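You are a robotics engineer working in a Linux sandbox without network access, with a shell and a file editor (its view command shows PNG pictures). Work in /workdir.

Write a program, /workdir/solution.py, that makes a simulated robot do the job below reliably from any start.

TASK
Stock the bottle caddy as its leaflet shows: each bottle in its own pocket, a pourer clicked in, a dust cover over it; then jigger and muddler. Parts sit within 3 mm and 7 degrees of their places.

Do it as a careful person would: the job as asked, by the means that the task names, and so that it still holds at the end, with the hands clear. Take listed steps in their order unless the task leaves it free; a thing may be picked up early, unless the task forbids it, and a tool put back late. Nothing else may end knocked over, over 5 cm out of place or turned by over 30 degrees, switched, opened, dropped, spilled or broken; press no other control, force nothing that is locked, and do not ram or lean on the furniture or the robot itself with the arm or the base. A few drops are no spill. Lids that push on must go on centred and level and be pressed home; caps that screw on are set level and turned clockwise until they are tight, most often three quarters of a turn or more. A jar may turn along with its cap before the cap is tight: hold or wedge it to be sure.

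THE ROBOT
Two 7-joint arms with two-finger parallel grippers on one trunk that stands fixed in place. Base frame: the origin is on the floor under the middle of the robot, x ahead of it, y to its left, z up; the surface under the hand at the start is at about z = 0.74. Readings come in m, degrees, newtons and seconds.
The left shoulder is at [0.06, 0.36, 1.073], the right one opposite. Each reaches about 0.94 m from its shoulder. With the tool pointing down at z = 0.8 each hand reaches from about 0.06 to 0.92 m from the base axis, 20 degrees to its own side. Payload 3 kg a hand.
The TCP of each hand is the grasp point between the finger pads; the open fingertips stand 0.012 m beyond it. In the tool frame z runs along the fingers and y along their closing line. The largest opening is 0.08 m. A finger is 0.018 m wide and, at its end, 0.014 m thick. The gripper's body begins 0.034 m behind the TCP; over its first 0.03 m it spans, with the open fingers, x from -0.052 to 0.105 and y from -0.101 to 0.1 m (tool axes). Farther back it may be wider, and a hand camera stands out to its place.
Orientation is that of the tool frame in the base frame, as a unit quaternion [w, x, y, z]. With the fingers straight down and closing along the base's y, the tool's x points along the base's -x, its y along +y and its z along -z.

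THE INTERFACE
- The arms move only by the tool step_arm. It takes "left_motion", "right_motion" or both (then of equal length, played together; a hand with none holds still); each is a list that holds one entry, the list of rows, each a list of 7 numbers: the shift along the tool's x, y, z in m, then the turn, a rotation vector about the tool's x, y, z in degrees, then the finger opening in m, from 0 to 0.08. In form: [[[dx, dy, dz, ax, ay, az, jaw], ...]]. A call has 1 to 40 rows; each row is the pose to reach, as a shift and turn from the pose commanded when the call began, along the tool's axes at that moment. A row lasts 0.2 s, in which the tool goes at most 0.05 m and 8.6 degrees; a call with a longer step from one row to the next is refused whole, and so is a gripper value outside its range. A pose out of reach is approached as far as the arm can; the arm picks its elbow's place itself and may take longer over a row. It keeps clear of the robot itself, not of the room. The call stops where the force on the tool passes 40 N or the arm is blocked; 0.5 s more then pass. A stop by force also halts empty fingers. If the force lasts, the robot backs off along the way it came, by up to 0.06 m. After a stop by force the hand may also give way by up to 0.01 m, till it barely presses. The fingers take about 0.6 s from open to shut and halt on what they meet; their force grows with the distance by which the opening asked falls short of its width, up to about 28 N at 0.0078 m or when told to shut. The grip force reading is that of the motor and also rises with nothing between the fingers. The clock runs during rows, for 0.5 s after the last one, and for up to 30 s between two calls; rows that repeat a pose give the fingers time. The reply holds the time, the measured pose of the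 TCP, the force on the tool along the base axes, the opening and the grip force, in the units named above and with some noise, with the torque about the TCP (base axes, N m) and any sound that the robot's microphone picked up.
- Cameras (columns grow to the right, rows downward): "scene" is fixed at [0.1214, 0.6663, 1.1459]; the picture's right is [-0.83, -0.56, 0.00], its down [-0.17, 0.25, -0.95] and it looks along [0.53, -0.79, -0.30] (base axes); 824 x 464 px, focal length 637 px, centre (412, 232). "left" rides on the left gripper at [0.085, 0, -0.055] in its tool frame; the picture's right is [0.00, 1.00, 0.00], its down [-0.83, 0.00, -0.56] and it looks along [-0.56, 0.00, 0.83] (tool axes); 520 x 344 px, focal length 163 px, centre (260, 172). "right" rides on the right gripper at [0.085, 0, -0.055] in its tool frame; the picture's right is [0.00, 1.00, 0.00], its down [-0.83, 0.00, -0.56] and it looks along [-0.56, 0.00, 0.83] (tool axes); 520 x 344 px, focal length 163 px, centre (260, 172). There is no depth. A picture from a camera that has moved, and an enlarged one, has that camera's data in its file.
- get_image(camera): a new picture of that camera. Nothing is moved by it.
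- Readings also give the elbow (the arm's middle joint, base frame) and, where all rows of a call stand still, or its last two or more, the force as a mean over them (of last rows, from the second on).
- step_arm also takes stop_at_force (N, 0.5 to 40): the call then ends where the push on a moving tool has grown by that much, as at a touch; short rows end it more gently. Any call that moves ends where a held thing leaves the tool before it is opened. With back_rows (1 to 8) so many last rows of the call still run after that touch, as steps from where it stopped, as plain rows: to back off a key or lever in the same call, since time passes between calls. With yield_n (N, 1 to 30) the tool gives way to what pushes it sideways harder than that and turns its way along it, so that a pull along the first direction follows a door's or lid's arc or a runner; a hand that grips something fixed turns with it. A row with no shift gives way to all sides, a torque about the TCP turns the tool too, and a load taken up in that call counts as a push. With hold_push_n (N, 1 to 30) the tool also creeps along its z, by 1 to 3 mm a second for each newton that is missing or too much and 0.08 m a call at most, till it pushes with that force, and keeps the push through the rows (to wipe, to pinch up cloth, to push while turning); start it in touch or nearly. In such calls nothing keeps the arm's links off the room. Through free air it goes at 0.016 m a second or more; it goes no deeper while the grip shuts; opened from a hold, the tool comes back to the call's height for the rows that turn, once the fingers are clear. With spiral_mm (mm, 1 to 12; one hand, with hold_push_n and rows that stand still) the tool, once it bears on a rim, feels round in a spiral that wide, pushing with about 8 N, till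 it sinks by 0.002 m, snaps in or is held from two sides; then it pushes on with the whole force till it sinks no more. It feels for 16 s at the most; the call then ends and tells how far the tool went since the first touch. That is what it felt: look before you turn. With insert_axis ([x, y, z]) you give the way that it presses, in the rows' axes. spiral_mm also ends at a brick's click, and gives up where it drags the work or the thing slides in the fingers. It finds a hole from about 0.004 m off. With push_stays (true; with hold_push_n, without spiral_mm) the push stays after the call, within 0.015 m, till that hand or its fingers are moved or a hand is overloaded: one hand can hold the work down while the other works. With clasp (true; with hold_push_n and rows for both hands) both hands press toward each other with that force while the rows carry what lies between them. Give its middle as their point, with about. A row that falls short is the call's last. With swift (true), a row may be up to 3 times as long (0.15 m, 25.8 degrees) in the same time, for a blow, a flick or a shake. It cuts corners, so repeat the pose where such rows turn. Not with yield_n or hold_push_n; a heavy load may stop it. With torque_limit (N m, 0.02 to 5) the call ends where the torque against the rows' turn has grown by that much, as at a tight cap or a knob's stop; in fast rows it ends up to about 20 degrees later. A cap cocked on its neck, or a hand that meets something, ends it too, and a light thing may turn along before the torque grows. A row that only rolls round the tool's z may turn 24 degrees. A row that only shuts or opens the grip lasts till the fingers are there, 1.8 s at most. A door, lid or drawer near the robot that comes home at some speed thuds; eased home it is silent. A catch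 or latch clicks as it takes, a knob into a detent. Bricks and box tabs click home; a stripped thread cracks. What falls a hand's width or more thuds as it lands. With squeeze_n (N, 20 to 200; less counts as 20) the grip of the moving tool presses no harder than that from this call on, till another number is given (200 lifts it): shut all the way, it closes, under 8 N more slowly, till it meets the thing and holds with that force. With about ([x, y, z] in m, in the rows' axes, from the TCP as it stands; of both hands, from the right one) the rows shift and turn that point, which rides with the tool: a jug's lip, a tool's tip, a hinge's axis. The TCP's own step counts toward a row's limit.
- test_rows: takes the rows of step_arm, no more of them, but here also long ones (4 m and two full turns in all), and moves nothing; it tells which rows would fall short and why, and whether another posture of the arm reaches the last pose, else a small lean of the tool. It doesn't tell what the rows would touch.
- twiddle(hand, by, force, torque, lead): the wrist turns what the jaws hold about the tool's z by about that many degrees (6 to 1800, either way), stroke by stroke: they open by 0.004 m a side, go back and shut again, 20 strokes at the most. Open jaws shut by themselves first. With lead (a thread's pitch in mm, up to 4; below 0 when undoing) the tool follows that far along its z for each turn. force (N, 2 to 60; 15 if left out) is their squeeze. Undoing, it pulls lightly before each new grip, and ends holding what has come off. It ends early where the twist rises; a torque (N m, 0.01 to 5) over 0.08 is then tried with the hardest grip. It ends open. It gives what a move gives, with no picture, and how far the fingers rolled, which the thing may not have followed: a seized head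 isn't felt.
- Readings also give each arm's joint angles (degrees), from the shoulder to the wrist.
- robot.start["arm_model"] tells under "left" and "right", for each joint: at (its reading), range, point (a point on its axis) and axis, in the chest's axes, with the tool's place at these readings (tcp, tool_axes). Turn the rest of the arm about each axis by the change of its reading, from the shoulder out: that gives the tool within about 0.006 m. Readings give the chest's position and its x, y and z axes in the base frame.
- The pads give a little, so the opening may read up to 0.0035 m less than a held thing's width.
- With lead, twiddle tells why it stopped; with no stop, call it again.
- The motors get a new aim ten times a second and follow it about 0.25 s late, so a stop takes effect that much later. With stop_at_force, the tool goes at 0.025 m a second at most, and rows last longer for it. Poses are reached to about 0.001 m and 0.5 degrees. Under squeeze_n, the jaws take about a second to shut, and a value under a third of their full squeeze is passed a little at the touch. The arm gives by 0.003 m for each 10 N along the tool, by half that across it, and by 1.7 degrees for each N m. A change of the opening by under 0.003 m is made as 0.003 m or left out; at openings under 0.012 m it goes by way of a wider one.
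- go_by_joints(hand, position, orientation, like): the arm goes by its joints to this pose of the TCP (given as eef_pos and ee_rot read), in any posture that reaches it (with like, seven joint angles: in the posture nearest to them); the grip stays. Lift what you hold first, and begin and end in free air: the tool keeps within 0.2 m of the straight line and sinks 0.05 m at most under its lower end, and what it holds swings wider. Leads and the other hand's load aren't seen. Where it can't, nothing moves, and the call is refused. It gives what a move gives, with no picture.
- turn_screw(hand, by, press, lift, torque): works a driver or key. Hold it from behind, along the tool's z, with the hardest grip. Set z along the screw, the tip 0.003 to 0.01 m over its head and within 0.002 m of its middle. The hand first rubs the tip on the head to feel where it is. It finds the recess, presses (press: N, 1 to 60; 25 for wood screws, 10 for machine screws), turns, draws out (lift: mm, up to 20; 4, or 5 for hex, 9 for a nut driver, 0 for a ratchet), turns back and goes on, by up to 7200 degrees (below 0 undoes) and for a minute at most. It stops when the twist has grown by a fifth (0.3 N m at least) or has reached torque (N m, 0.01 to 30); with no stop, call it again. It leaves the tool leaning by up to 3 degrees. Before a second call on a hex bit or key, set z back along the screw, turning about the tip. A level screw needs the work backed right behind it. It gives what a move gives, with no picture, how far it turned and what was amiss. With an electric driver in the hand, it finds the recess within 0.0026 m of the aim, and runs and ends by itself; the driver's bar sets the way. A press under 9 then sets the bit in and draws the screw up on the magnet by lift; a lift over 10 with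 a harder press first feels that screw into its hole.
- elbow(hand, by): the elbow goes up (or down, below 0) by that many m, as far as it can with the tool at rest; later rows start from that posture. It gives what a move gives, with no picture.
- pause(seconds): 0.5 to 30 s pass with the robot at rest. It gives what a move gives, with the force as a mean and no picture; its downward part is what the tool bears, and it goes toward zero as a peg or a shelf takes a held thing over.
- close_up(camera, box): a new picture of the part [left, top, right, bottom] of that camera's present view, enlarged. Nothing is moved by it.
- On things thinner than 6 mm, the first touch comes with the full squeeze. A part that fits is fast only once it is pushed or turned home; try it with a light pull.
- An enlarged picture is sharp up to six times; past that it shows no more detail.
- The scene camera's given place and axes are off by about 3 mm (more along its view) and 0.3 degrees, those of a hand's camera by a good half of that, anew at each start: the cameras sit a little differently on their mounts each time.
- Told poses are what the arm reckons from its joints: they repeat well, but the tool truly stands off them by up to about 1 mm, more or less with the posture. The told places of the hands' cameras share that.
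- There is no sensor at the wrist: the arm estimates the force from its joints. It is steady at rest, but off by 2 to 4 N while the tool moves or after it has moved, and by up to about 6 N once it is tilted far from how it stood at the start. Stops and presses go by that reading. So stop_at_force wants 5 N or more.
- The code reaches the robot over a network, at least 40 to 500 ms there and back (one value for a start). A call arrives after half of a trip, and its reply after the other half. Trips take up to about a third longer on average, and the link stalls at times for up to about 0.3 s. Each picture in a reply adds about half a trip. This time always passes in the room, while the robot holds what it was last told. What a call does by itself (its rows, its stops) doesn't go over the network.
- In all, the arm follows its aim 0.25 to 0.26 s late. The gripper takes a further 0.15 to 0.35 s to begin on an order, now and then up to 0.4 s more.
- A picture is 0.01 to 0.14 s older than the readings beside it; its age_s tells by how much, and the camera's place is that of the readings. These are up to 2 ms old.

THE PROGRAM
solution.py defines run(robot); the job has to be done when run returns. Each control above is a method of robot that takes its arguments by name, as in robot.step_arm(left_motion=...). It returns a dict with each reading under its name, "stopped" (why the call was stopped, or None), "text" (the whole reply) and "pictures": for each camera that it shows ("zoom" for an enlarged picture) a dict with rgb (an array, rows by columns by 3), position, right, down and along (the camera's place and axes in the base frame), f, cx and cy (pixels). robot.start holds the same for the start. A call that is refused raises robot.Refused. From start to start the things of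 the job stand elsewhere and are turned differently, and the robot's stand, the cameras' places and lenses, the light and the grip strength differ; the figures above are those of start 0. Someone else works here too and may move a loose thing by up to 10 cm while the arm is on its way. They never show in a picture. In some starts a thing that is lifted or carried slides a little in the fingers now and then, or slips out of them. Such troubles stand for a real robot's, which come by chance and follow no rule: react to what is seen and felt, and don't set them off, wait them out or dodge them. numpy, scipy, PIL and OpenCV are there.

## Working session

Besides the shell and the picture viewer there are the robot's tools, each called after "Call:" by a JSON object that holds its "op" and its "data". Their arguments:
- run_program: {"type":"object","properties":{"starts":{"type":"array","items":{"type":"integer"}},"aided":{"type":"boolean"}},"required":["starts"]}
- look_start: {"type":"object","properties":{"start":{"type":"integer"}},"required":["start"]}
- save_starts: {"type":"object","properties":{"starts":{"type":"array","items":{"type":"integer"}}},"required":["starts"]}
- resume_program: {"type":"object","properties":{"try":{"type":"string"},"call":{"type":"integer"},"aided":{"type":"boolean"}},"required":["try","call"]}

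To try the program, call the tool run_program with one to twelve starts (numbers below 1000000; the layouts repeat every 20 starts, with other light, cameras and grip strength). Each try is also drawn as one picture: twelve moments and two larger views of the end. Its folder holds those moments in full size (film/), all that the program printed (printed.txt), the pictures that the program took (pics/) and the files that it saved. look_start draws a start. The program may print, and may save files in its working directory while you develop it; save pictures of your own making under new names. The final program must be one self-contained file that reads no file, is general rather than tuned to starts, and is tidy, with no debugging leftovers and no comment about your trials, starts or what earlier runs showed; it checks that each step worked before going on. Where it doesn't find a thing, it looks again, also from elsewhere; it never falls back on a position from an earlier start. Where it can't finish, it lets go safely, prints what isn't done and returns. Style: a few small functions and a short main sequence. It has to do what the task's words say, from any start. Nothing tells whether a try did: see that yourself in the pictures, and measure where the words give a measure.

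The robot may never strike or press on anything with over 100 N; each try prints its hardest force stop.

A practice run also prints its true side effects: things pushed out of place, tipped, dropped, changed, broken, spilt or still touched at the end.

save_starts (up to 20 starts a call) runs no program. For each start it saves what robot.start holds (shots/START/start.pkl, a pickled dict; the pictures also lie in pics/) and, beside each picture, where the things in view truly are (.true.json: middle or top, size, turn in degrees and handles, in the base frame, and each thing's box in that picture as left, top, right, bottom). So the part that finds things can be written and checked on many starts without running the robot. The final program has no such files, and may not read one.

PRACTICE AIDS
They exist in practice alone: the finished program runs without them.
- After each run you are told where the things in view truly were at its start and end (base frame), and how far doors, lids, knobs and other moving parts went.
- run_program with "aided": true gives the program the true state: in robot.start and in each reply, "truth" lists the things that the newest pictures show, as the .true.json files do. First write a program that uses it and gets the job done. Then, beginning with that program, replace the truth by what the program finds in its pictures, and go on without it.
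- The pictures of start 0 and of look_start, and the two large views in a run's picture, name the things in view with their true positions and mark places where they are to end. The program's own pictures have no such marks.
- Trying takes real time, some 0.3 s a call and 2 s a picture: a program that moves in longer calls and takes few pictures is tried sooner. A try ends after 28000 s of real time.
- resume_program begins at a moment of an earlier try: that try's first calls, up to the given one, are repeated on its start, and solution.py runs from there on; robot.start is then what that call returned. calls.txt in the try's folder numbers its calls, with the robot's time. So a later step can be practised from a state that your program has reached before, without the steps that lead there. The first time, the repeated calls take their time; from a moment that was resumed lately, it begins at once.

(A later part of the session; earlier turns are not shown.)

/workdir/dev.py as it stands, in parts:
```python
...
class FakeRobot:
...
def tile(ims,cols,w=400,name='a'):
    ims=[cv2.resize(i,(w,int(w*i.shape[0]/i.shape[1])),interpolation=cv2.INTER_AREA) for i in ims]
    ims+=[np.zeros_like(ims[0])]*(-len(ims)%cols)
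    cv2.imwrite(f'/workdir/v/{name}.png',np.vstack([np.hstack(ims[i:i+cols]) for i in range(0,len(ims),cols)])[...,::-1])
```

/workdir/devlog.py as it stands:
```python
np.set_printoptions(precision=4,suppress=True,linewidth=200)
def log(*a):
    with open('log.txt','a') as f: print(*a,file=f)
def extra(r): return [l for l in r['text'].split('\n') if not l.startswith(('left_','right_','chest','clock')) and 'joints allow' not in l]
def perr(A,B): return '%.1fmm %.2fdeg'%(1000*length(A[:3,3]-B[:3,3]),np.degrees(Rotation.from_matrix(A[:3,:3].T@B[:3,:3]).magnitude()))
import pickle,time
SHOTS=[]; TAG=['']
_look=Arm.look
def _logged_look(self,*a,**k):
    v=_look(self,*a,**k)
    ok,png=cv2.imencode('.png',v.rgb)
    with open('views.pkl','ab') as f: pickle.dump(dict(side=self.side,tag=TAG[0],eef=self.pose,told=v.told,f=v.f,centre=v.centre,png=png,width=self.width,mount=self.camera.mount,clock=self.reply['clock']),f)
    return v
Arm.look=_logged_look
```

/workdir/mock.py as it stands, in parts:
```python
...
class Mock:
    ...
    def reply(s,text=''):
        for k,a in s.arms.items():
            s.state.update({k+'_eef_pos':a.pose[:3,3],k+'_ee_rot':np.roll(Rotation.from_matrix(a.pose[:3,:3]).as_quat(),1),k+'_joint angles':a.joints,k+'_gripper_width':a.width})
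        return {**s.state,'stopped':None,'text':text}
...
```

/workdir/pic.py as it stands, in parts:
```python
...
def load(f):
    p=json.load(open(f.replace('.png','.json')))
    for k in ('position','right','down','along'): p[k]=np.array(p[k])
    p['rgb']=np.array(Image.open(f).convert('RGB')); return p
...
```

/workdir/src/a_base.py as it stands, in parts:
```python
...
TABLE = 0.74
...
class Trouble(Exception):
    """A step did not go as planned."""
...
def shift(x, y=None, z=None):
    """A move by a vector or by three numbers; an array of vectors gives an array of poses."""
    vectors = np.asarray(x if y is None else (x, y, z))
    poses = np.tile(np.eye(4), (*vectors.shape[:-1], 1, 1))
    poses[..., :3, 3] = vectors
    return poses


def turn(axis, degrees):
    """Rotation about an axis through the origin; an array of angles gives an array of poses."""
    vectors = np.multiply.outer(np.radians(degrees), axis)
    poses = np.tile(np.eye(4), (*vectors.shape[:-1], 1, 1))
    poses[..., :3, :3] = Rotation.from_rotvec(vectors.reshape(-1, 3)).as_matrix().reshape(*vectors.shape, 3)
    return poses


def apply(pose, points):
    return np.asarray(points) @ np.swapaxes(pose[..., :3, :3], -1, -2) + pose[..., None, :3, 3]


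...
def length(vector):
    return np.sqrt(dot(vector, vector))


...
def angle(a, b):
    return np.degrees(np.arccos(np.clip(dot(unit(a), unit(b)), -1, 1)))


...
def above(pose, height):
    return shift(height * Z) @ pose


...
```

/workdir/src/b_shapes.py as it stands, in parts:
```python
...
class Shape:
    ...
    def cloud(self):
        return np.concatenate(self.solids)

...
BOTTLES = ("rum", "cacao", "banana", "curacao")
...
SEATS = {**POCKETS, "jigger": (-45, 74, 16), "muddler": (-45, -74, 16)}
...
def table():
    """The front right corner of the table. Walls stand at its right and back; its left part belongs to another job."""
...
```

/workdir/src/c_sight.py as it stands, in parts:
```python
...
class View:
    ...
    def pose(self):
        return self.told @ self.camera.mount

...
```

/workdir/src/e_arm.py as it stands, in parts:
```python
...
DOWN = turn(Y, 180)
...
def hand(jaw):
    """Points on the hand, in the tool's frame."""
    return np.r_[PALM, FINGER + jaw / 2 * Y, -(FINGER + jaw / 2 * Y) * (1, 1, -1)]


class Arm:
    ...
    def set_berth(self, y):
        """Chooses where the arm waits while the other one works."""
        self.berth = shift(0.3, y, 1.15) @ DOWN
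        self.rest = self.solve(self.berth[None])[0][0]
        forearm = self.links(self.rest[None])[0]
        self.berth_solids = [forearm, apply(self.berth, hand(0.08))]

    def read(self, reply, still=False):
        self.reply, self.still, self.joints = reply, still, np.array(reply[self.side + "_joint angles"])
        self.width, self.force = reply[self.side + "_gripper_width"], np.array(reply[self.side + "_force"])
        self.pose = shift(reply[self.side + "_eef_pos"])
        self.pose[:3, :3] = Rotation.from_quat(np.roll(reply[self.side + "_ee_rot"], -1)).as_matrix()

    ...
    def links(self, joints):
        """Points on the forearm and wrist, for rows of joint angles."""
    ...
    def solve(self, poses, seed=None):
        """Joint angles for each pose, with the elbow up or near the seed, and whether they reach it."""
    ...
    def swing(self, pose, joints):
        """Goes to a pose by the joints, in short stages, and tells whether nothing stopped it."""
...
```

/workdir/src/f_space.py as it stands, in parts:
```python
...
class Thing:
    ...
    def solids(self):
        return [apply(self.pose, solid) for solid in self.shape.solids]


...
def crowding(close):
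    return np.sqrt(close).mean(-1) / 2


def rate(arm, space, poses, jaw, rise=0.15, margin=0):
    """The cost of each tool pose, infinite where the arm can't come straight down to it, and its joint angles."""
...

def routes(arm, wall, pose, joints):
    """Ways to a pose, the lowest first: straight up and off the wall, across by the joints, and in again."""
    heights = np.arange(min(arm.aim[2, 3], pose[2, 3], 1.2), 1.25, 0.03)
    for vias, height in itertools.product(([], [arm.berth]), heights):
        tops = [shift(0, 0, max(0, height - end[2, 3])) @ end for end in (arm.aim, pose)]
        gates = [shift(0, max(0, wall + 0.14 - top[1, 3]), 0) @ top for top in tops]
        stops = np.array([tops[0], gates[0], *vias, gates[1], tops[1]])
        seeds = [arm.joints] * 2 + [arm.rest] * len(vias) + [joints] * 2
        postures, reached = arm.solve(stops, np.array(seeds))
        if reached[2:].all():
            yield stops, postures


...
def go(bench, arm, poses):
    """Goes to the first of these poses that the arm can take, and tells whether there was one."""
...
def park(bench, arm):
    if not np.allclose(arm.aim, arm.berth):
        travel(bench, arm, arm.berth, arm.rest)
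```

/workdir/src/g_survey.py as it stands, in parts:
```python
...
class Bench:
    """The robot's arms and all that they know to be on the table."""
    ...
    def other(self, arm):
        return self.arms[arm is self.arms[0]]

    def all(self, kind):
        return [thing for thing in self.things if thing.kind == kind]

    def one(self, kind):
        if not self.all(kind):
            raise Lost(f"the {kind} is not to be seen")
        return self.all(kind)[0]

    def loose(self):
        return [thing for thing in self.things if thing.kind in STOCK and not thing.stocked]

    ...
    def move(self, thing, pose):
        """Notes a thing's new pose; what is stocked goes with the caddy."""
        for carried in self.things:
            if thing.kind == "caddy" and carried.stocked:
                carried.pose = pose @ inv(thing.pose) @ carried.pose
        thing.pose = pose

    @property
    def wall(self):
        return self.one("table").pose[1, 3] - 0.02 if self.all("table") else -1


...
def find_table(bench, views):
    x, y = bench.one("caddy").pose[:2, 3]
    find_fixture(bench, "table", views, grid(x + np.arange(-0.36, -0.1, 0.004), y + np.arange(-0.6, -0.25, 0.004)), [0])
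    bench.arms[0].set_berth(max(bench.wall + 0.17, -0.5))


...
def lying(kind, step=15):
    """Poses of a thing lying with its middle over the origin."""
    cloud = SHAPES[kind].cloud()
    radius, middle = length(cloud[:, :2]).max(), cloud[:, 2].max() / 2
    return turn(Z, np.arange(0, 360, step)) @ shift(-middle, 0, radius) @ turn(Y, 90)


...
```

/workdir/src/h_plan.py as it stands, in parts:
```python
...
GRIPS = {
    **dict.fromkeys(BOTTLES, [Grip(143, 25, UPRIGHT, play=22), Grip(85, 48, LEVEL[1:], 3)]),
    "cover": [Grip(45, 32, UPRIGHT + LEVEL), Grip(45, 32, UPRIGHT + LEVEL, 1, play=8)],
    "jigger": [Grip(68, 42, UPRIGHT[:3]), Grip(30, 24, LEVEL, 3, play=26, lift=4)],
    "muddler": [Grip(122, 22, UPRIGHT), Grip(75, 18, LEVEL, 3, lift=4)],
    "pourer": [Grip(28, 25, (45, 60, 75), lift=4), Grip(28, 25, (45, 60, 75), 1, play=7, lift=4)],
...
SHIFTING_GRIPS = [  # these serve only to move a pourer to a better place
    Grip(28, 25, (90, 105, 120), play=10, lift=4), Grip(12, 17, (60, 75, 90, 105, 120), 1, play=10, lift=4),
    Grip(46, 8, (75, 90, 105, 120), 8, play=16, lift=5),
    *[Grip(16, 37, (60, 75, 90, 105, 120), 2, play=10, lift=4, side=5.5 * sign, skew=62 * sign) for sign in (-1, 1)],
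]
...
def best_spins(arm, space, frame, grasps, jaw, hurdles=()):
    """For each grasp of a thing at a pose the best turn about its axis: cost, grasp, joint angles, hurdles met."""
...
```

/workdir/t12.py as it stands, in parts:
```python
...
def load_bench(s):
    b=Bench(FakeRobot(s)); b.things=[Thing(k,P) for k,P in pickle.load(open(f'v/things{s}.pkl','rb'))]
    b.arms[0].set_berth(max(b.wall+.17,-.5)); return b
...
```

```bash
cd /workdir; python3 - <<'E'
import re
p='src/f_space.py'; s=open(p).read()
a=s.index('def routes('); b=s.index('def go(')
s=s[:a]+'''def off_the_walls(bench, pose):
    """A pose moved out of the room's corner until the hand is free to turn."""
    spine, (back, right) = apply(pose, np.outer((0, -0.12), Z)), bench.corner
    return shift(min(0, back - 0.14 - spine[:, 0].max()), max(0, right + 0.14 - spine[:, 1].min()), 0) @ pose


def routes(bench, arm, pose, joints):
    """Ways to a pose, the lowest first: straight up and off the walls, across by the joints, and in again."""
    heights = np.arange(min(arm.aim[2, 3], pose[2, 3], 1.2), 1.25, 0.03)
    for vias, height in itertools.product(([], [arm.berth]), heights):
        first, last = (above(end, max(0, height - end[2, 3])) for end in (arm.aim, pose))
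        stops = np.array([first, off_the_walls(bench, first), *vias, off_the_walls(bench, last), last])
        postures, reached = arm.solve(stops, np.array([arm.joints] * 2 + [arm.rest] * len(vias) + [joints] * 2))
        if reached[2:].all():
            yield stops, postures


def risk(arm, space, postures):
    """How near a route swings to the walls and the other arm; infinite if it meets them or skims a thing."""
    legs = [np.linspace(a, b, 3 + int(abs(b - a).max() / 1.5)) for a, b in zip(postures, postures[1:])]
    body = arm.body(np.concatenate(legs))
    heights = space.heights(body)
    close = heights > body[..., 2:]
    hits = np.where(heights[..., -1] > 1.1, close[..., 0], close[..., -1]).sum(1)
    return np.inf if hits.max() > close[0, :, 0].sum() else crowding(close[len(legs[0]):-len(legs[-1])].sum(1).max(0))


def travel(bench, arm, pose, joints):
    """Brings the tool to a pose in free air, clear of the other arm and of all that is known on the table."""
    if pose is not arm.berth:
        park(bench, bench.other(arm))
    space, least = bench.space(arm, arm.load), np.inf
    for route in routes(bench, arm, pose, joints):
        value = risk(arm, space, route[1])
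        if value < least - 0.3:
            least, (stops, postures) = value, route
        if least <= 0.3:
            break
    if least == np.inf:
        raise Trouble(f"no free way for the {arm.side} arm")
    for k, stop in enumerate([*stops, pose]):
        if 2 <= k < len(stops) - 1:
            arrived = arm.swing(stop, postures[k])
        else:
            arrived = np.allclose(stop, arm.aim, atol=1e-4) or arm.move(stop)
        if not arrived:
            raise Trouble(f"the {arm.side} arm was stopped on its way: {arm.reply['stopped']}")


'''+s[b:]
open(p,'w').write(s)
p='src/g_survey.py'; s=open(p).read()
s=s.replace('''    def wall(self):
        return self.one("table").pose[1, 3] - 0.02 if self.all("table") else -1
''','''    def corner(self):
        """Where the back wall and the right wall meet."""
        return self.one("table").pose[:2, 3] + (0.55, -0.02) if self.all("table") else (2, -1)
''').replace('max(bench.wall + 0.17, -0.5)','max(bench.corner[1] + 0.17, -0.5)')
open(p,'w').write(s)
for p in('mock.py','t12.py'):
    s=open(p).read().replace('b.wall','b.corner[1]'); open(p,'w').write(s)
E
cat > hook1.py <<'E'
_travel=travel
def travel(bench,arm,pose,joints):
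    try: _travel(bench,arm,pose,joints)
    except Trouble:
        print('FAIL',arm.side,'from',arm.aim[:3,3].round(2),arm.joints.round(0),'to',pose[:3,3].round(2),joints.round(0),'tilt %.0f>%.0f'%(angle(arm.aim[:3,2],-Z),angle(pose[:3,2],-Z)),bench.corner)
        space=bench.space(arm,arm.load); n=0
        for stops,postures in routes(bench,arm,pose,joints):
            n+=1
            if n%5!=1: continue
            path=np.concatenate([np.linspace(a,b,3+int(abs(b-a).max()/1.5)) for a,b in zip(postures,postures[1:])])
            B=arm.body(path); H=space.heights(B)
            bad=np.where(H[...,-1]>1.1,H[...,0],H[...,-1])>B[...,2]; i=np.argmax(bad.sum(1)); j=np.flatnonzero(bad[i])
            nl=arm.links(path[:1]).shape[1]
            print('   h%.2f v%d worst@%d/%d n%d'%(stops[0][2,3],len(stops)-4,i,len(path),len(j)),'links' if j[0]<nl else 'hand',B[i,j].mean(0).round(2),'H%.2f'%H[i,j,-1].max())
        print('   routes',n); raise
_next=next_move
def next_move(bench,kind,goal):
    t0=time.time()
    try: return _next(bench,kind,goal)
    except Trouble:
        pickle.dump(([(t.kind,t.pose,t.stocked) for t in bench.things],kind,goal),open(f'v/stuck{N}.pkl','wb')); raise
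    finally:
        if time.time()-t0>25: print('  slow',N,kind,round(time.time()-t0))
E
export OMP_NUM_THREADS=1 OPENBLAS_NUM_THREADS=1
(HOOK=hook1.py timeout 560 python3 mock.py "[6,11,13,12]" > o1.txt 2>&1 &
HOOK=hook1.py timeout 560 python3 mock.py "[14,15,16,19]" > o2.txt 2>&1; wait); cat o1.txt o2.txt
```

```text
  slow 6 pourer 53
  slow 6 pourer 44
  slow 6 pourer 45
  slow 6 pourer 37
  slow 6 pourer 34
6  ruR0 caR0 baR0 cuR0 (pouw25)R11 poL2,r0,r0 (covw32)R4 (pouw25)R11 poR2,r15,r0 (pouw37)R11 poR2,r0,r0 trouble 408 Lost('no way to take the pourer')
11  ruR0 caR0 baR0 cuR0 (jigw42)R3 poL2,r30,r0 (pouw25)R10 poR2,r0,r0 (pouw37)R12 poR2,r0,r0 (pouw37)R12 poR3,l0,r0 coL0 coR0 coR0 coR1 jiR0 muR0 END calls 616 clock 0.0 real 97
13  ruL0 caR0 baL1 cuR0 poR3,l0,l0 poR3,r15,r0 poR5,r0,r0 (covw32)R3 poR3,r0,r0 coR1 coR0 coR1 coR1 jiR0 muR0 END calls 572 clock 0.0 real 47
12  ruL0 caR0 baL0 cuR0 poR4,r0,r0 (pouw37)L10 poR2,r15,r0 (pouw17)R12 poR2,r15,r0 (mudw22)R3 (pouw8)R18 poR3,r0,r0 coL0 coR0 coR1 trouble 565 Lost('no way to take the cover')
  slow 14 pourer 54
  slow 14 pourer 40
  slow 14 pourer 32
  slow 14 pourer 27
14  ruR0 caL0 baR0 cuR0 poR3,r0,r0 (pouw17)R13 poR2,r0,r0 (mudw22)R4 (pouw25)R10 poR2,r0,r0 trouble 387 Lost('no way to take the pourer')
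  slow 15 pourer 43
  slow 15 pourer 37
  slow 15 pourer 41
15  ruL0 caR0 baR0 cuR0 poL5 SHORT left [ 0.435 -0.238  1.222] [ 66.  47. -10.  40.  -7. 114. -71.],r30,r0 (mudw22)R3 (pouw37)R11 poR2,r0,r0 trouble 285 Lost('no way to take the pourer')
  slow 16 pourer 26
16  ruL0 caR0 baR0 cuL1 (covw32)L3 poL3,r0,r0 (pouw37)R11 poL2,r0,r0 (pouw37)R11 poL2,r0,r0 (mudw22)R3 (pouw37)R13 poR2,r0,r0 coR0 coR0 coR1 coR1 jiR0 muL0 END calls 655 clock 0.0 real 102
```

```bash
cd /workdir; ps aux | grep mock | head; cat o1.txt o2.txt | cut -c1-250; ls v/stuck*
```

```text
agent     6376  0.0  0.0   4320  2624 ?        S    09:09   0:00 grep mock
  slow 6 pourer 53
  slow 6 pourer 44
  slow 6 pourer 45
  slow 6 pourer 37
  slow 6 pourer 34
6  ruR0 caR0 baR0 cuR0 (pouw25)R11 poL2,r0,r0 (covw32)R4 (pouw25)R11 poR2,r15,r0 (pouw37)R11 poR2,r0,r0 trouble 408 Lost('no way to take the pourer')
11  ruR0 caR0 baR0 cuR0 (jigw42)R3 poL2,r30,r0 (pouw25)R10 poR2,r0,r0 (pouw37)R12 poR2,r0,r0 (pouw37)R12 poR3,l0,r0 coL0 coR0 coR0 coR1 jiR0 muR0 END calls 616 clock 0.0 real 97
13  ruL0 caR0 baL1 cuR0 poR3,l0,l0 poR3,r15,r0 poR5,r0,r0 (covw32)R3 poR3,r0,r0 coR1 coR0 coR1 coR1 jiR0 muR0 END calls 572 clock 0.0 real 47
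12  ruL0 caR0 baL0 cuR0 poR4,r0,r0 (pouw37)L10 poR2,r15,r0 (pouw17)R12 poR2,r15,r0 (mudw22)R3 (pouw8)R18 poR3,r0,r0 coL0 coR0 coR1 trouble 565 Lost('no way to take the cover')
  slow 14 pourer 54
  slow 14 pourer 40
  slow 14 pourer 32
  slow 14 pourer 27
14  ruR0 caL0 baR0 cuR0 poR3,r0,r0 (pouw17)R13 poR2,r0,r0 (mudw22)R4 (pouw25)R10 poR2,r0,r0 trouble 387 Lost('no way to take the pourer')
  slow 15 pourer 43
  slow 15 pourer 37
  slow 15 pourer 41
15  ruL0 caR0 baR0 cuR0 poL5 SHORT left [ 0.435 -0.238  1.222] [ 66.  47. -10.  40.  -7. 114. -71.],r30,r0 (mudw22)R3 (pouw37)R11 poR2,r0,r0 trouble 285 Lost('no way to take the pourer')
  slow 16 pourer 26
16  ruL0 caR0 baR0 cuL1 (covw32)L3 poL3,r0,r0 (pouw37)R11 poL2,r0,r0 (pouw37)R11 poL2,r0,r0 (mudw22)R3 (pouw37)R13 poR2,r0,r0 coR0 coR0 coR1 coR1 jiR0 muL0 END calls 655 clock 0.0 real 102
v/stuck12.pkl
v/stuck14.pkl
v/stuck15.pkl
v/stuck6.pkl
```

```bash
cd /workdir; cat > topmap.py <<'E'
import sys; __name__='x'
exec(open('t12.py').read())
def load_stuck(s):
    b=Bench(FakeRobot(s)); th,kind,goal=pickle.load(open(f'v/stuck{s}.pkl','rb'))
    for k,P,st in th: t=Thing(k,P); t.stocked=st; b.things.append(t)
    b.arms[0].set_berth(max(b.corner[1]+.17,-.5)); return b,kind,goal
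COL={'cover':(220,40,40),'pourer':(0,160,0),'muddler':(200,120,0),'block':(230,200,150),'caddy':(120,80,50),'table':(150,150,150),'leaflet':(200,200,255),'jigger':(180,150,0)}
def topmap(b,title,x0=.3,x1=1.1,y0=-.72,y1=.3,k=640):
    im=np.full((int((x1-x0)*k),int((y1-y0)*k),3),255,np.uint8)
    px=lambda p:np.c_[(y1-p[:,1])*k,(x1-p[:,0])*k].astype(np.int32)
    sol=sorted([(s_[:,2].max(),i,t.kind,s_) for i,t in enumerate(b.things) for s_ in t.solids()],key=lambda r:r[:2])
    for h,_,kind,s_ in sol: cv2.fillConvexPoly(im,cv2.convexHull(px(s_)),COL.get(kind,(60,60,200)))
    f=b.one('table').pose[0,3]; cv2.line(im,*map(tuple,px(np.array([[f,-1],[f,1]])).tolist()),(0,0,0))
    for x in np.arange(.4,1.1,.1): cv2.putText(im,'%.1f'%x,tuple(px(np.array([[x,y1]]))[0].tolist()),0,.4,(0,0,0))
    for y in np.arange(-.6,.3,.1): cv2.putText(im,'%.1f'%y,tuple(px(np.array([[x0+.005,y]]))[0].tolist()),0,.4,(0,0,0))
    cv2.putText(im,title,(40,20),0,.6,(0,0,0),2); return im
if len(sys.argv)>1:
    tile([topmap(load_stuck(s)[0],str(s)) for s in eval(sys.argv[1])],2,652)
E
python3 topmap.py "[6,12,14,15]"
```

```text
(no output)
```

View /workdir/v/a.png

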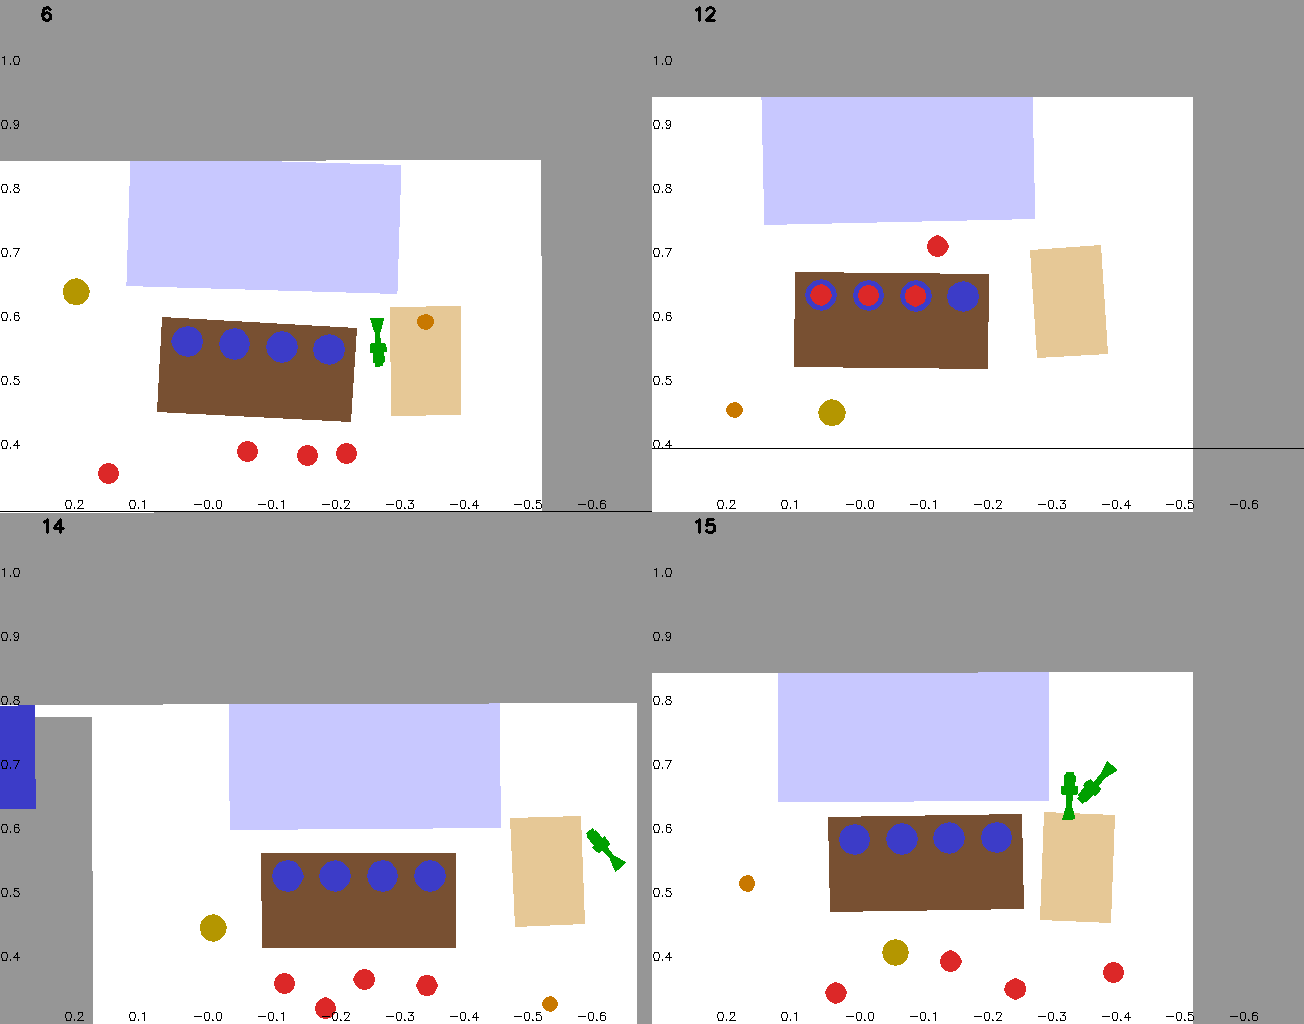

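```bash
cd /workdir; cat > t21.py <<'E'
import sys; __name__='x'; ARGS=sys.argv[1:]; sys.argv=sys.argv[:1]
exec(open('topmap.py').read())
def ease(b,t,grips):
    best=(np.inf,'')
    for arm in b.arms:
        sp=b.space(arm,*[o for o in b.loose()])
        for g in grips:
            c=best_spins(arm,sp,t.pose,g.poses,g.jaw)[0]+g.costs
            if c.min()<best[0]: best=(c.min(),'%s w%d'%(arm.side[0],g.width*1000))
    return '%.1f %s'%best
for s in eval(ARGS[0]):
    b=load_bench(s); C=b.one('caddy').pose; out={}
    things=list(b.loose())
    for t in things: out[t]=[ease(b,t,GRIPS[t.kind]+SHIFTING_GRIPS*(t.kind=='pourer'))]
    for k in BOTTLES:
        P=C@shift(np.divide(SEATS[k],1000))
        for kk,h in((k,0),('cover',.16)): g=Thing(kk,above(P,h)); g.stocked=True; b.things.append(g)
    for t in things:
        if t.kind not in BOTTLES: out[t].append(ease(b,t,GRIPS[t.kind]+SHIFTING_GRIPS*(t.kind=='pourer')))
        if max(float(o.split()[0]) for o in out[t])>5:
            c=apply(t.pose,[(0,0,.027)])[0]
            print(s,t.kind,c.round(3),'wall %.0f'%(1000*(c[1]-b.corner[1])),'yaw %.0f'%np.degrees(np.arctan2(t.pose[1,2],t.pose[0,2])),out[t],flush=True)
E
export OMP_NUM_THREADS=1 OPENBLAS_NUM_THREADS=1
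(timeout 560 python3 t21.py "range(10)" > o1.txt 2>&1 &
timeout 560 python3 t21.py "range(10,20)" > o2.txt 2>&1; wait); cat o1.txt o2.txt
```

```text
0 pourer [ 0.414 -0.526  0.753] wall 75 yaw -34 ['5.4 r w37', '5.4 r w37']
0 pourer [ 0.591 -0.526  0.753] wall 75 yaw 4 ['5.5 r w37', '5.5 r w37']
1 pourer [ 0.874 -0.518  0.753] wall 80 yaw -94 ['inf ', 'inf ']
1 pourer [ 0.934 -0.416  0.753] wall 183 yaw 17 ['inf ', 'inf ']
3 pourer [ 0.523 -0.487  0.753] wall 63 yaw 3 ['6.7 r w37', '6.7 r w37']
5 pourer [ 0.634 -0.421  0.753] wall 128 yaw -71 ['5.9 r w37', '5.9 r w37']
5 pourer [ 0.527 -0.48   0.753] wall 69 yaw -1 ['6.1 r w37', '6.1 r w37']
6 pourer [ 0.429 -0.402  0.753] wall 147 yaw -94 ['5.8 r w37', '5.8 r w37']
6 pourer [ 0.333 -0.422  0.753] wall 128 yaw 160 ['5.5 r w25', '5.5 r w25']
6 pourer [ 0.555 -0.291  0.753] wall 259 yaw 3 ['inf ', 'inf ']
7 pourer [ 0.834 -0.481  0.753] wall 68 yaw -151 ['5.2 r w37', '5.2 r w37']
8 pourer [ 0.828 -0.373  0.762] wall 226 yaw 28 ['6.7 r w37', '13.2 r w8']
8 rum [0.971 0.198 0.767] wall 798 yaw 0 ['inf ']
10 pourer [ 0.73  -0.494  0.753] wall 105 yaw -44 ['11.3 r w8', '11.3 r w8']
11 pourer [ 0.341 -0.428  0.753] wall 120 yaw -78 ['5.4 r w37', '5.4 r w37']
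11 pourer [ 0.328 -0.303  0.753] wall 246 yaw -103 ['5.1 r w37', '5.1 r w37']
12 cover [ 0.715 -0.147  0.767] wall 402 yaw 0 ['0.0 r w32', 'inf ']
12 pourer [ 0.654 -0.284  0.753] wall 265 yaw 90 ['3.6 r w25', '5.3 r w25']
14 pourer [ 0.581 -0.639  0.753] wall 61 yaw -139 ['inf ', 'inf ']
14 pourer [ 0.564 -0.451  0.753] wall 248 yaw 166 ['4.4 r w25', '5.4 r w25']
15 pourer [ 0.522 -0.396  0.762] wall 152 yaw 73 ['5.9 r w37', '5.9 r w37']
15 pourer [ 0.668 -0.387  0.753] wall 162 yaw -43 ['5.8 r w37', '5.8 r w37']
15 pourer [ 0.666 -0.352  0.753] wall 196 yaw 179 ['13.1 r w8', 'inf ']
16 pourer [ 0.754 -0.382  0.753] wall 168 yaw 131 ['5.2 r w37', '5.2 r w37']
19 pourer [ 0.409 -0.507  0.753] wall 42 yaw 73 ['inf ', 'inf ']
19 pourer [ 0.323 -0.338  0.753] wall 211 yaw 119 ['6.0 r w37', '6.0 r w37']
19 pourer [ 0.565 -0.253  0.753] wall 296 yaw -13 ['inf ', 'inf ']
```

```bash
cd /workdir; cat > t22.py <<'E'
import sys; __name__='x'; ARGS=sys.argv[1:]; sys.argv=sys.argv[:1]
exec(open('topmap.py').read())
tile([topmap(load_bench(s),str(s),x0=.25,x1=1.08) for s in eval(ARGS[0])],2,652)
E
python3 t22.py "[1,8,19,7]"; python3 - <<'E'
import pickle,numpy as np
np.set_printoptions(precision=3,suppress=True,linewidth=200)
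s=pickle.load(open('/workdir/shots/1/start.pkl','rb'))
for k,v in s['arm_model']['right'].items(): print(k,np.array(v))
print(s['chest position'])
E
```

```text
at [ -4.58 -20.96   2.43 154.46   1.2   46.51  -3.14]
range [[-164.  164.]
 [ -99.   99.]
 [-164.  164.]
 [   6.  174.]
 [-164.  164.]
 [ -33.  179.]
 [-209.  119.]]
point [[ 0.06  -0.36   0.   ]
 [ 0.06  -0.36   0.   ]
 [-0.053 -0.351  0.295]
 [ 0.024 -0.354  0.325]
 [ 0.359 -0.37   0.12 ]
 [ 0.359 -0.37   0.12 ]
 [ 0.447 -0.375  0.013]]
axis [[ 0.     0.     1.   ]
 [ 0.08   0.997  0.   ]
 [-0.356  0.029  0.934]
 [ 0.04   0.999 -0.015]
 [ 0.724 -0.04  -0.689]
 [ 0.055  0.999  0.   ]
 [-0.     0.    -1.   ]]
slides [False False False False False False False]
tcp [ 0.447 -0.375 -0.087]
tool_axes [[-1. -0.  0.]
 [-0.  1.  0.]
 [-0.  0. -1.]]
[-0.0, 0.0, 1.0729]
```

View /workdir/v/a.png

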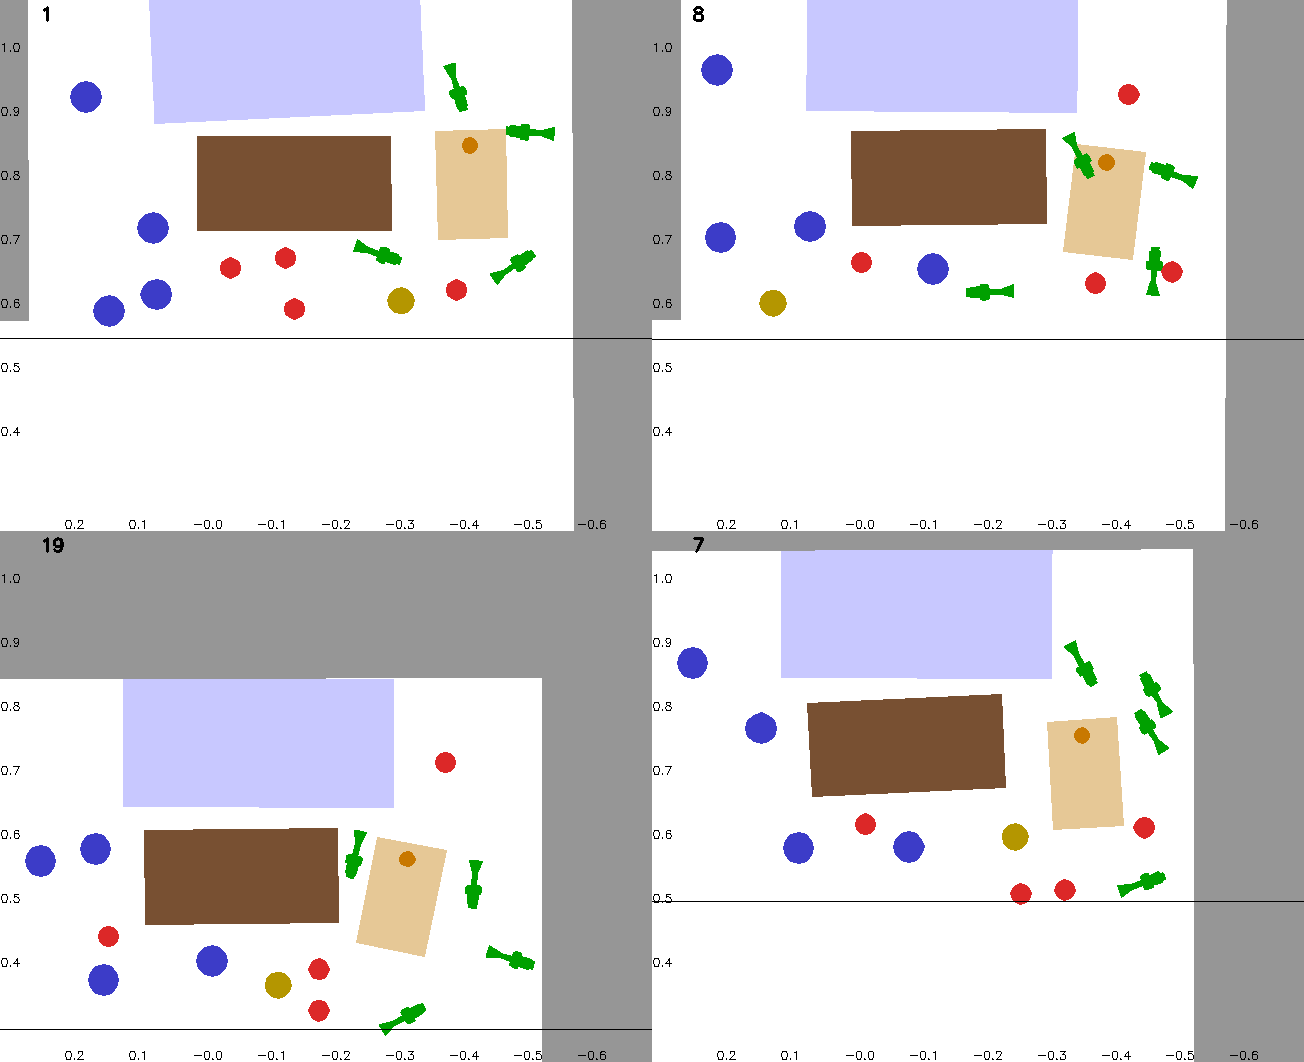

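```bash
cd /workdir; cat > t23.py <<'E'
import sys; __name__='x'; ARGS=sys.argv[1:]; sys.argv=sys.argv[:1]
exec(open('topmap.py').read())
# pourer surface
prof=np.array([(0,6),(4.5,6),(6,8.7),(22,8.7),(22.01,12),(27,12.5),(32,12.3),(35.3,10.4),(35.31,4.4),(54,3.7),(63,5.5),(74,10)])
ss=np.r_[np.arange(0,74,1.),prof[:,0]]; rr=np.interp(ss,*prof.T); ph=np.radians(np.arange(0,360,15))
SURF=np.stack([np.outer(rr,np.cos(ph)),np.outer(rr,np.sin(ph)),np.outer(ss,ph*0+1)],-1).reshape(-1,3)/1000
FAM=[]
for h,skews in((12,(0,30,-30)),(28,(0,30,-30)),(48,(0,30,-30)),(16,(62,-62))):
  for sk in skews:
    for tilt in(45,60,75,90,105,120,135):
      for roll in(0,-15,15):
        for flip in(0,180):
            T=shift(0,0,h/1000)@turn(X,sk)@turn(Y,tilt)@DOWN@turn(X,roll)@turn(Z,flip)
            for it in range(2):
                p=apply(inv(T),SURF); m=(abs(p[:,0])<.0105)&(p[:,2]<.013)
                lo,hi=p[m,1].min(),p[m,1].max(); T=T@shift(0,(lo+hi)/2,0); jaw=hi-lo+.006
                low=apply(T,hand(jaw))[:,0].min()+.0125
                T=shift((.0025-low)*X)@T
            p=apply(inv(T),[(0,0,h/1000)])[0]
            FAM.append(((h,sk,tilt,roll,flip),T,jaw,p[2]))
def feas(b,t,spaces):
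    out=np.full(len(FAM),np.inf); up=inv(t.pose)[:3,2]; S=t.pose@turn(Z,np.degrees(np.arctan2(up[1],up[0])))
    arm=b.arms[0]; sp=spaces
    P=np.array([S@f[1] for f in FAM]); J=np.array([f[2] for f in FAM]); Jr=np.ceil(J/.002)*.002
    for j in np.unique(Jr): out[Jr==j]=rate(arm,sp,P[Jr==j],j)[0]
    return out
if ARGS[0]=='fam':
    for k,T,jaw,d in FAM:
        if k[4]==0 and k[3]>=0 and k[1]>=0 and k[2] in(45,60,90,120,135): print(k,'jaw %.0f axis at z=%.1f'%(jaw*1000,d*1000),(T[:3,3]*1000).round(1))
else:
  rng=np.random.default_rng(int(ARGS[1])); pool=[]; res=[]
  for s in range(20):
    b=load_bench(s)
    pool+=[apply(t.pose,[(0,0,.037)])[0]-b.one('caddy').pose[:3,3] for t in b.all('pourer')]
  for s in eval(ARGS[0]):
    b=load_bench(s); arm=b.arms[0]; arm.low[3]=34; sp=b.space(arm,*b.loose()); C=b.one('caddy').pose[:3,3]
    things=[(t,True) for t in b.all('pourer')]
    while len(things)<44:
        c=C+pool[rng.integers(len(pool))]+[*rng.uniform(-.02,.02,2),0]; c[2]=TABLE
        t=Thing('pourer',shift(c)@lying('pourer',1)[rng.integers(360)])
        pts=t.cloud()
        if sp.heights(pts)[:,1].max()>TABLE+.001 or pts[:,1].min()<b.corner[1]+.015 or c[0]<b.one('table').pose[0,3]+.015 or length(c-(.06,-.36,1.073))>.94: continue
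        things.append((t,False))
    for t,real in things: res.append((s,real,t.pose,feas(b,t,sp)))
  pickle.dump(([f[0] for f in FAM],res),open(f'v/feas{ARGS[1]}.pkl','wb'))
E
export OMP_NUM_THREADS=1 OPENBLAS_NUM_THREADS=1
python3 t23.py fam | awk '{printf "%s%s", $0, (NR%2?"   |   ":"\n")}' | sed 's/axis at//; s/  */ /g'
(timeout 560 python3 t23.py "range(10)" 0 > o1.txt 2>&1 &
timeout 560 python3 t23.py "range(10,20)" 1 > o2.txt 2>&1; wait); cat o1.txt o2.txt; ls -la v/feas*
```

```text
Traceback (most recent call last):
  File "/workdir/t23.py", line 16, in <module>
    lo,hi=p[m,1].min(),p[m,1].max(); T=T@shift(0,(lo+hi)/2,0); jaw=hi-lo+.006
          ~~~~~~~~~~^^
ValueError: zero-size array to reduction operation minimum which has no identity
Traceback (most recent call last):
  File "/workdir/t23.py", line 16, in <module>
    lo,hi=p[m,1].min(),p[m,1].max(); T=T@shift(0,(lo+hi)/2,0); jaw=hi-lo+.006
          ~~~~~~~~~~^^
ValueError: zero-size array to reduction operation minimum which has no identityTraceback (most recent call last):
  File "/workdir/t23.py", line 16, in <module>
    lo,hi=p[m,1].min(),p[m,1].max(); T=T@shift(0,(lo+hi)/2,0); jaw=hi-lo+.006
          ~~~~~~~~~~^^
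    return umr_minimum(a, axis, None, out, keepdims, initial, where)
ValueError: zero-size array to reduction operation minimum which has no identity
ls: cannot access 'v/feas*': No such file or directory
```

```bash
cd /workdir; python3 - <<'E'
s=open('t23.py').read()
s=s.replace("                lo,hi=p[m,1]","                if not m.any(): break\n                lo,hi=p[m,1]")
s=s.replace("            FAM.append(","            if p[2]<.0105: FAM.append(")
s=s.replace("if k[4]==0 and k[3]>=0 and k[1]>=0 and k[2] in(45,60,90,120,135): print(k,","if k[4]==180*(k[2]>90) and k[3]>=0 and k[1]>=0 and k[2] in(45,60,90,120,135) and (k[3]==0 or k[2]==90): print(k[:4],")
open('t23.py','w').write(s)
E
export OMP_NUM_THREADS=1 OPENBLAS_NUM_THREADS=1
python3 t23.py fam | awk '{printf "%s%s", $0, (NR%2?"   |   ":"\n")}' | sed 's/axis at//g; s/  */ /g'
(timeout 560 python3 t23.py "range(10)" 0 > o1.txt 2>&1 &
timeout 560 python3 t23.py "range(10,20)" 1 > o2.txt 2>&1; wait); cat o1.txt o2.txt; ls -la v/feas*
```

```text
(12, 0, 60, 0) jaw 29 z=4.6 [ 5.4 0. 12. ] | (12, 0, 90, 0) jaw 30 z=2.0 [ 2. 0. 12.]
(12, 0, 90, 15) jaw 30 z=9.4 [ 9.1 2.3 12. ] | (12, 0, 120, 0) jaw 31 z=4.6 [ 5.4 0. 12. ]
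(12, 30, 60, 0) jaw 37 z=4.6 [ 5.4 3.7 14.2] | (12, 30, 90, 0) jaw 37 z=2.0 [ 2. 3.9 14.2]
(12, 30, 120, 0) jaw 38 z=4.6 [ 5.4 4.1 14.4] | (28, 0, 60, 0) jaw 31 z=4.6 [ 5.4 0. 28. ]
(28, 0, 90, 0) jaw 31 z=2.0 [ 2. 0. 28.] | (28, 0, 90, 15) jaw 31 z=9.5 [ 9.2 2.3 28. ]
(28, 0, 120, 0) jaw 31 z=4.6 [ 5.4 0. 28. ] | (28, 30, 60, 0) jaw 37 z=4.6 [ 5.4 -2.5 26.5]
(28, 30, 90, 0) jaw 35 z=2.0 [ 2. -1.5 27.2] | (28, 30, 90, 15) jaw 34 z=9.6 [ 9.6 0.9 28.5]
(28, 30, 120, 0) jaw 34 z=4.6 [ 5.4 -1. 27.4] | (48, 0, 60, 0) jaw 29 z=4.6 [ 5.4 0. 48. ]
(48, 0, 90, 0) jaw 15 z=2.0 [ 2. 0. 48.] | (48, 0, 90, 15) jaw 15 z=7.4 [ 7.2 1.8 48. ]
(48, 0, 120, 0) jaw 21 z=4.6 [ 5.4 -0. 48. ] | (48, 30, 60, 0) jaw 40 z=4.6 [ 5.4 -4.7 45.3]
(48, 30, 90, 0) jaw 39 z=2.0 [ 2. -3.5 46. ] | (48, 30, 90, 15) jaw 38 z=9.4 [10.1 -1.4 47.2]
(48, 30, 120, 0) jaw 44 z=4.6 [ 5.4 -0.7 47.6] | (16, 62, 60, 0) jaw 49 z=4.6 [ 5.4 2.2 20.2]
(16, 62, 90, 0) jaw 50 z=2.0 [ 2. 2.5 20.7] | (16, 62, 120, 0) jaw 60 z=4.6 [ 5.4 4.8 25. ]
-rw-r--r-- 1 agent agent 1067712 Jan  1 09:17 v/feas0.pkl
-rw-r--r-- 1 agent agent 1067712 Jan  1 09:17 v/feas1.pkl
```

```bash
cd /workdir; cat > t24.py <<'E'
import pickle,numpy as np
np.set_printoptions(precision=3,suppress=True,linewidth=200)
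K,r0=pickle.load(open('v/feas0.pkl','rb')); _,r1=pickle.load(open('v/feas1.pkl','rb')); R=r0+r1
K=np.array(K); F=np.isfinite(np.array([r[3] for r in R])); real=np.array([r[1] for r in R])
def cov(m,name): ok=F[:,m].any(1); print('%-40s fail %d/%d real %d'%(name,(~ok).sum(),len(ok),(~ok&real).sum())); return ok
h,sk,t,ro,fl=K.T
base=(ro==0)&(((h==28)&(sk==0)&(t<=120))|((h==12)&(sk==0)&(t>=60)&(t<=120))|((h==16)&(t>=60)&(t<=120)))
cov(base,'base'); cov(base|(ro==0)&(h==48)&(sk==0),'+spout')
cov(base|(ro==0)&(h==28),'+collar30'); cov(base|(ro==0)&(h==12),'+cork30'); cov(base|(ro==0)&(h==48),'+spout30')
cov((ro==0)&(h!=48),'noroll nospout'); cov(ro==0,'noroll'); ok=cov(h>0,'all')
for r,o in zip(R,ok):
    if not o: P=r[2]; print(r[0],r[1],(P@[0,0,.027,1])[:3],'%.0f'%np.degrees(np.arctan2(P[1,2],P[0,2])))
pickle.dump([(r[0],r[2]) for r,o in zip(R,F[:,ro==0].any(1)) if not o],open('v/hard.pkl','wb'))
E
python3 t24.py | head -70
```

```text
base                                     fail 57/880 real 7
+spout                                   fail 46/880 real 3
+collar30                                fail 37/880 real 4
+cork30                                  fail 41/880 real 6
+spout30                                 fail 28/880 real 2
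noroll nospout                           fail 23/880 real 4
noroll                                   fail 13/880 real 2
all                                      fail 1/880 real 0
14 False [ 0.546 -0.651  0.752] -1
```

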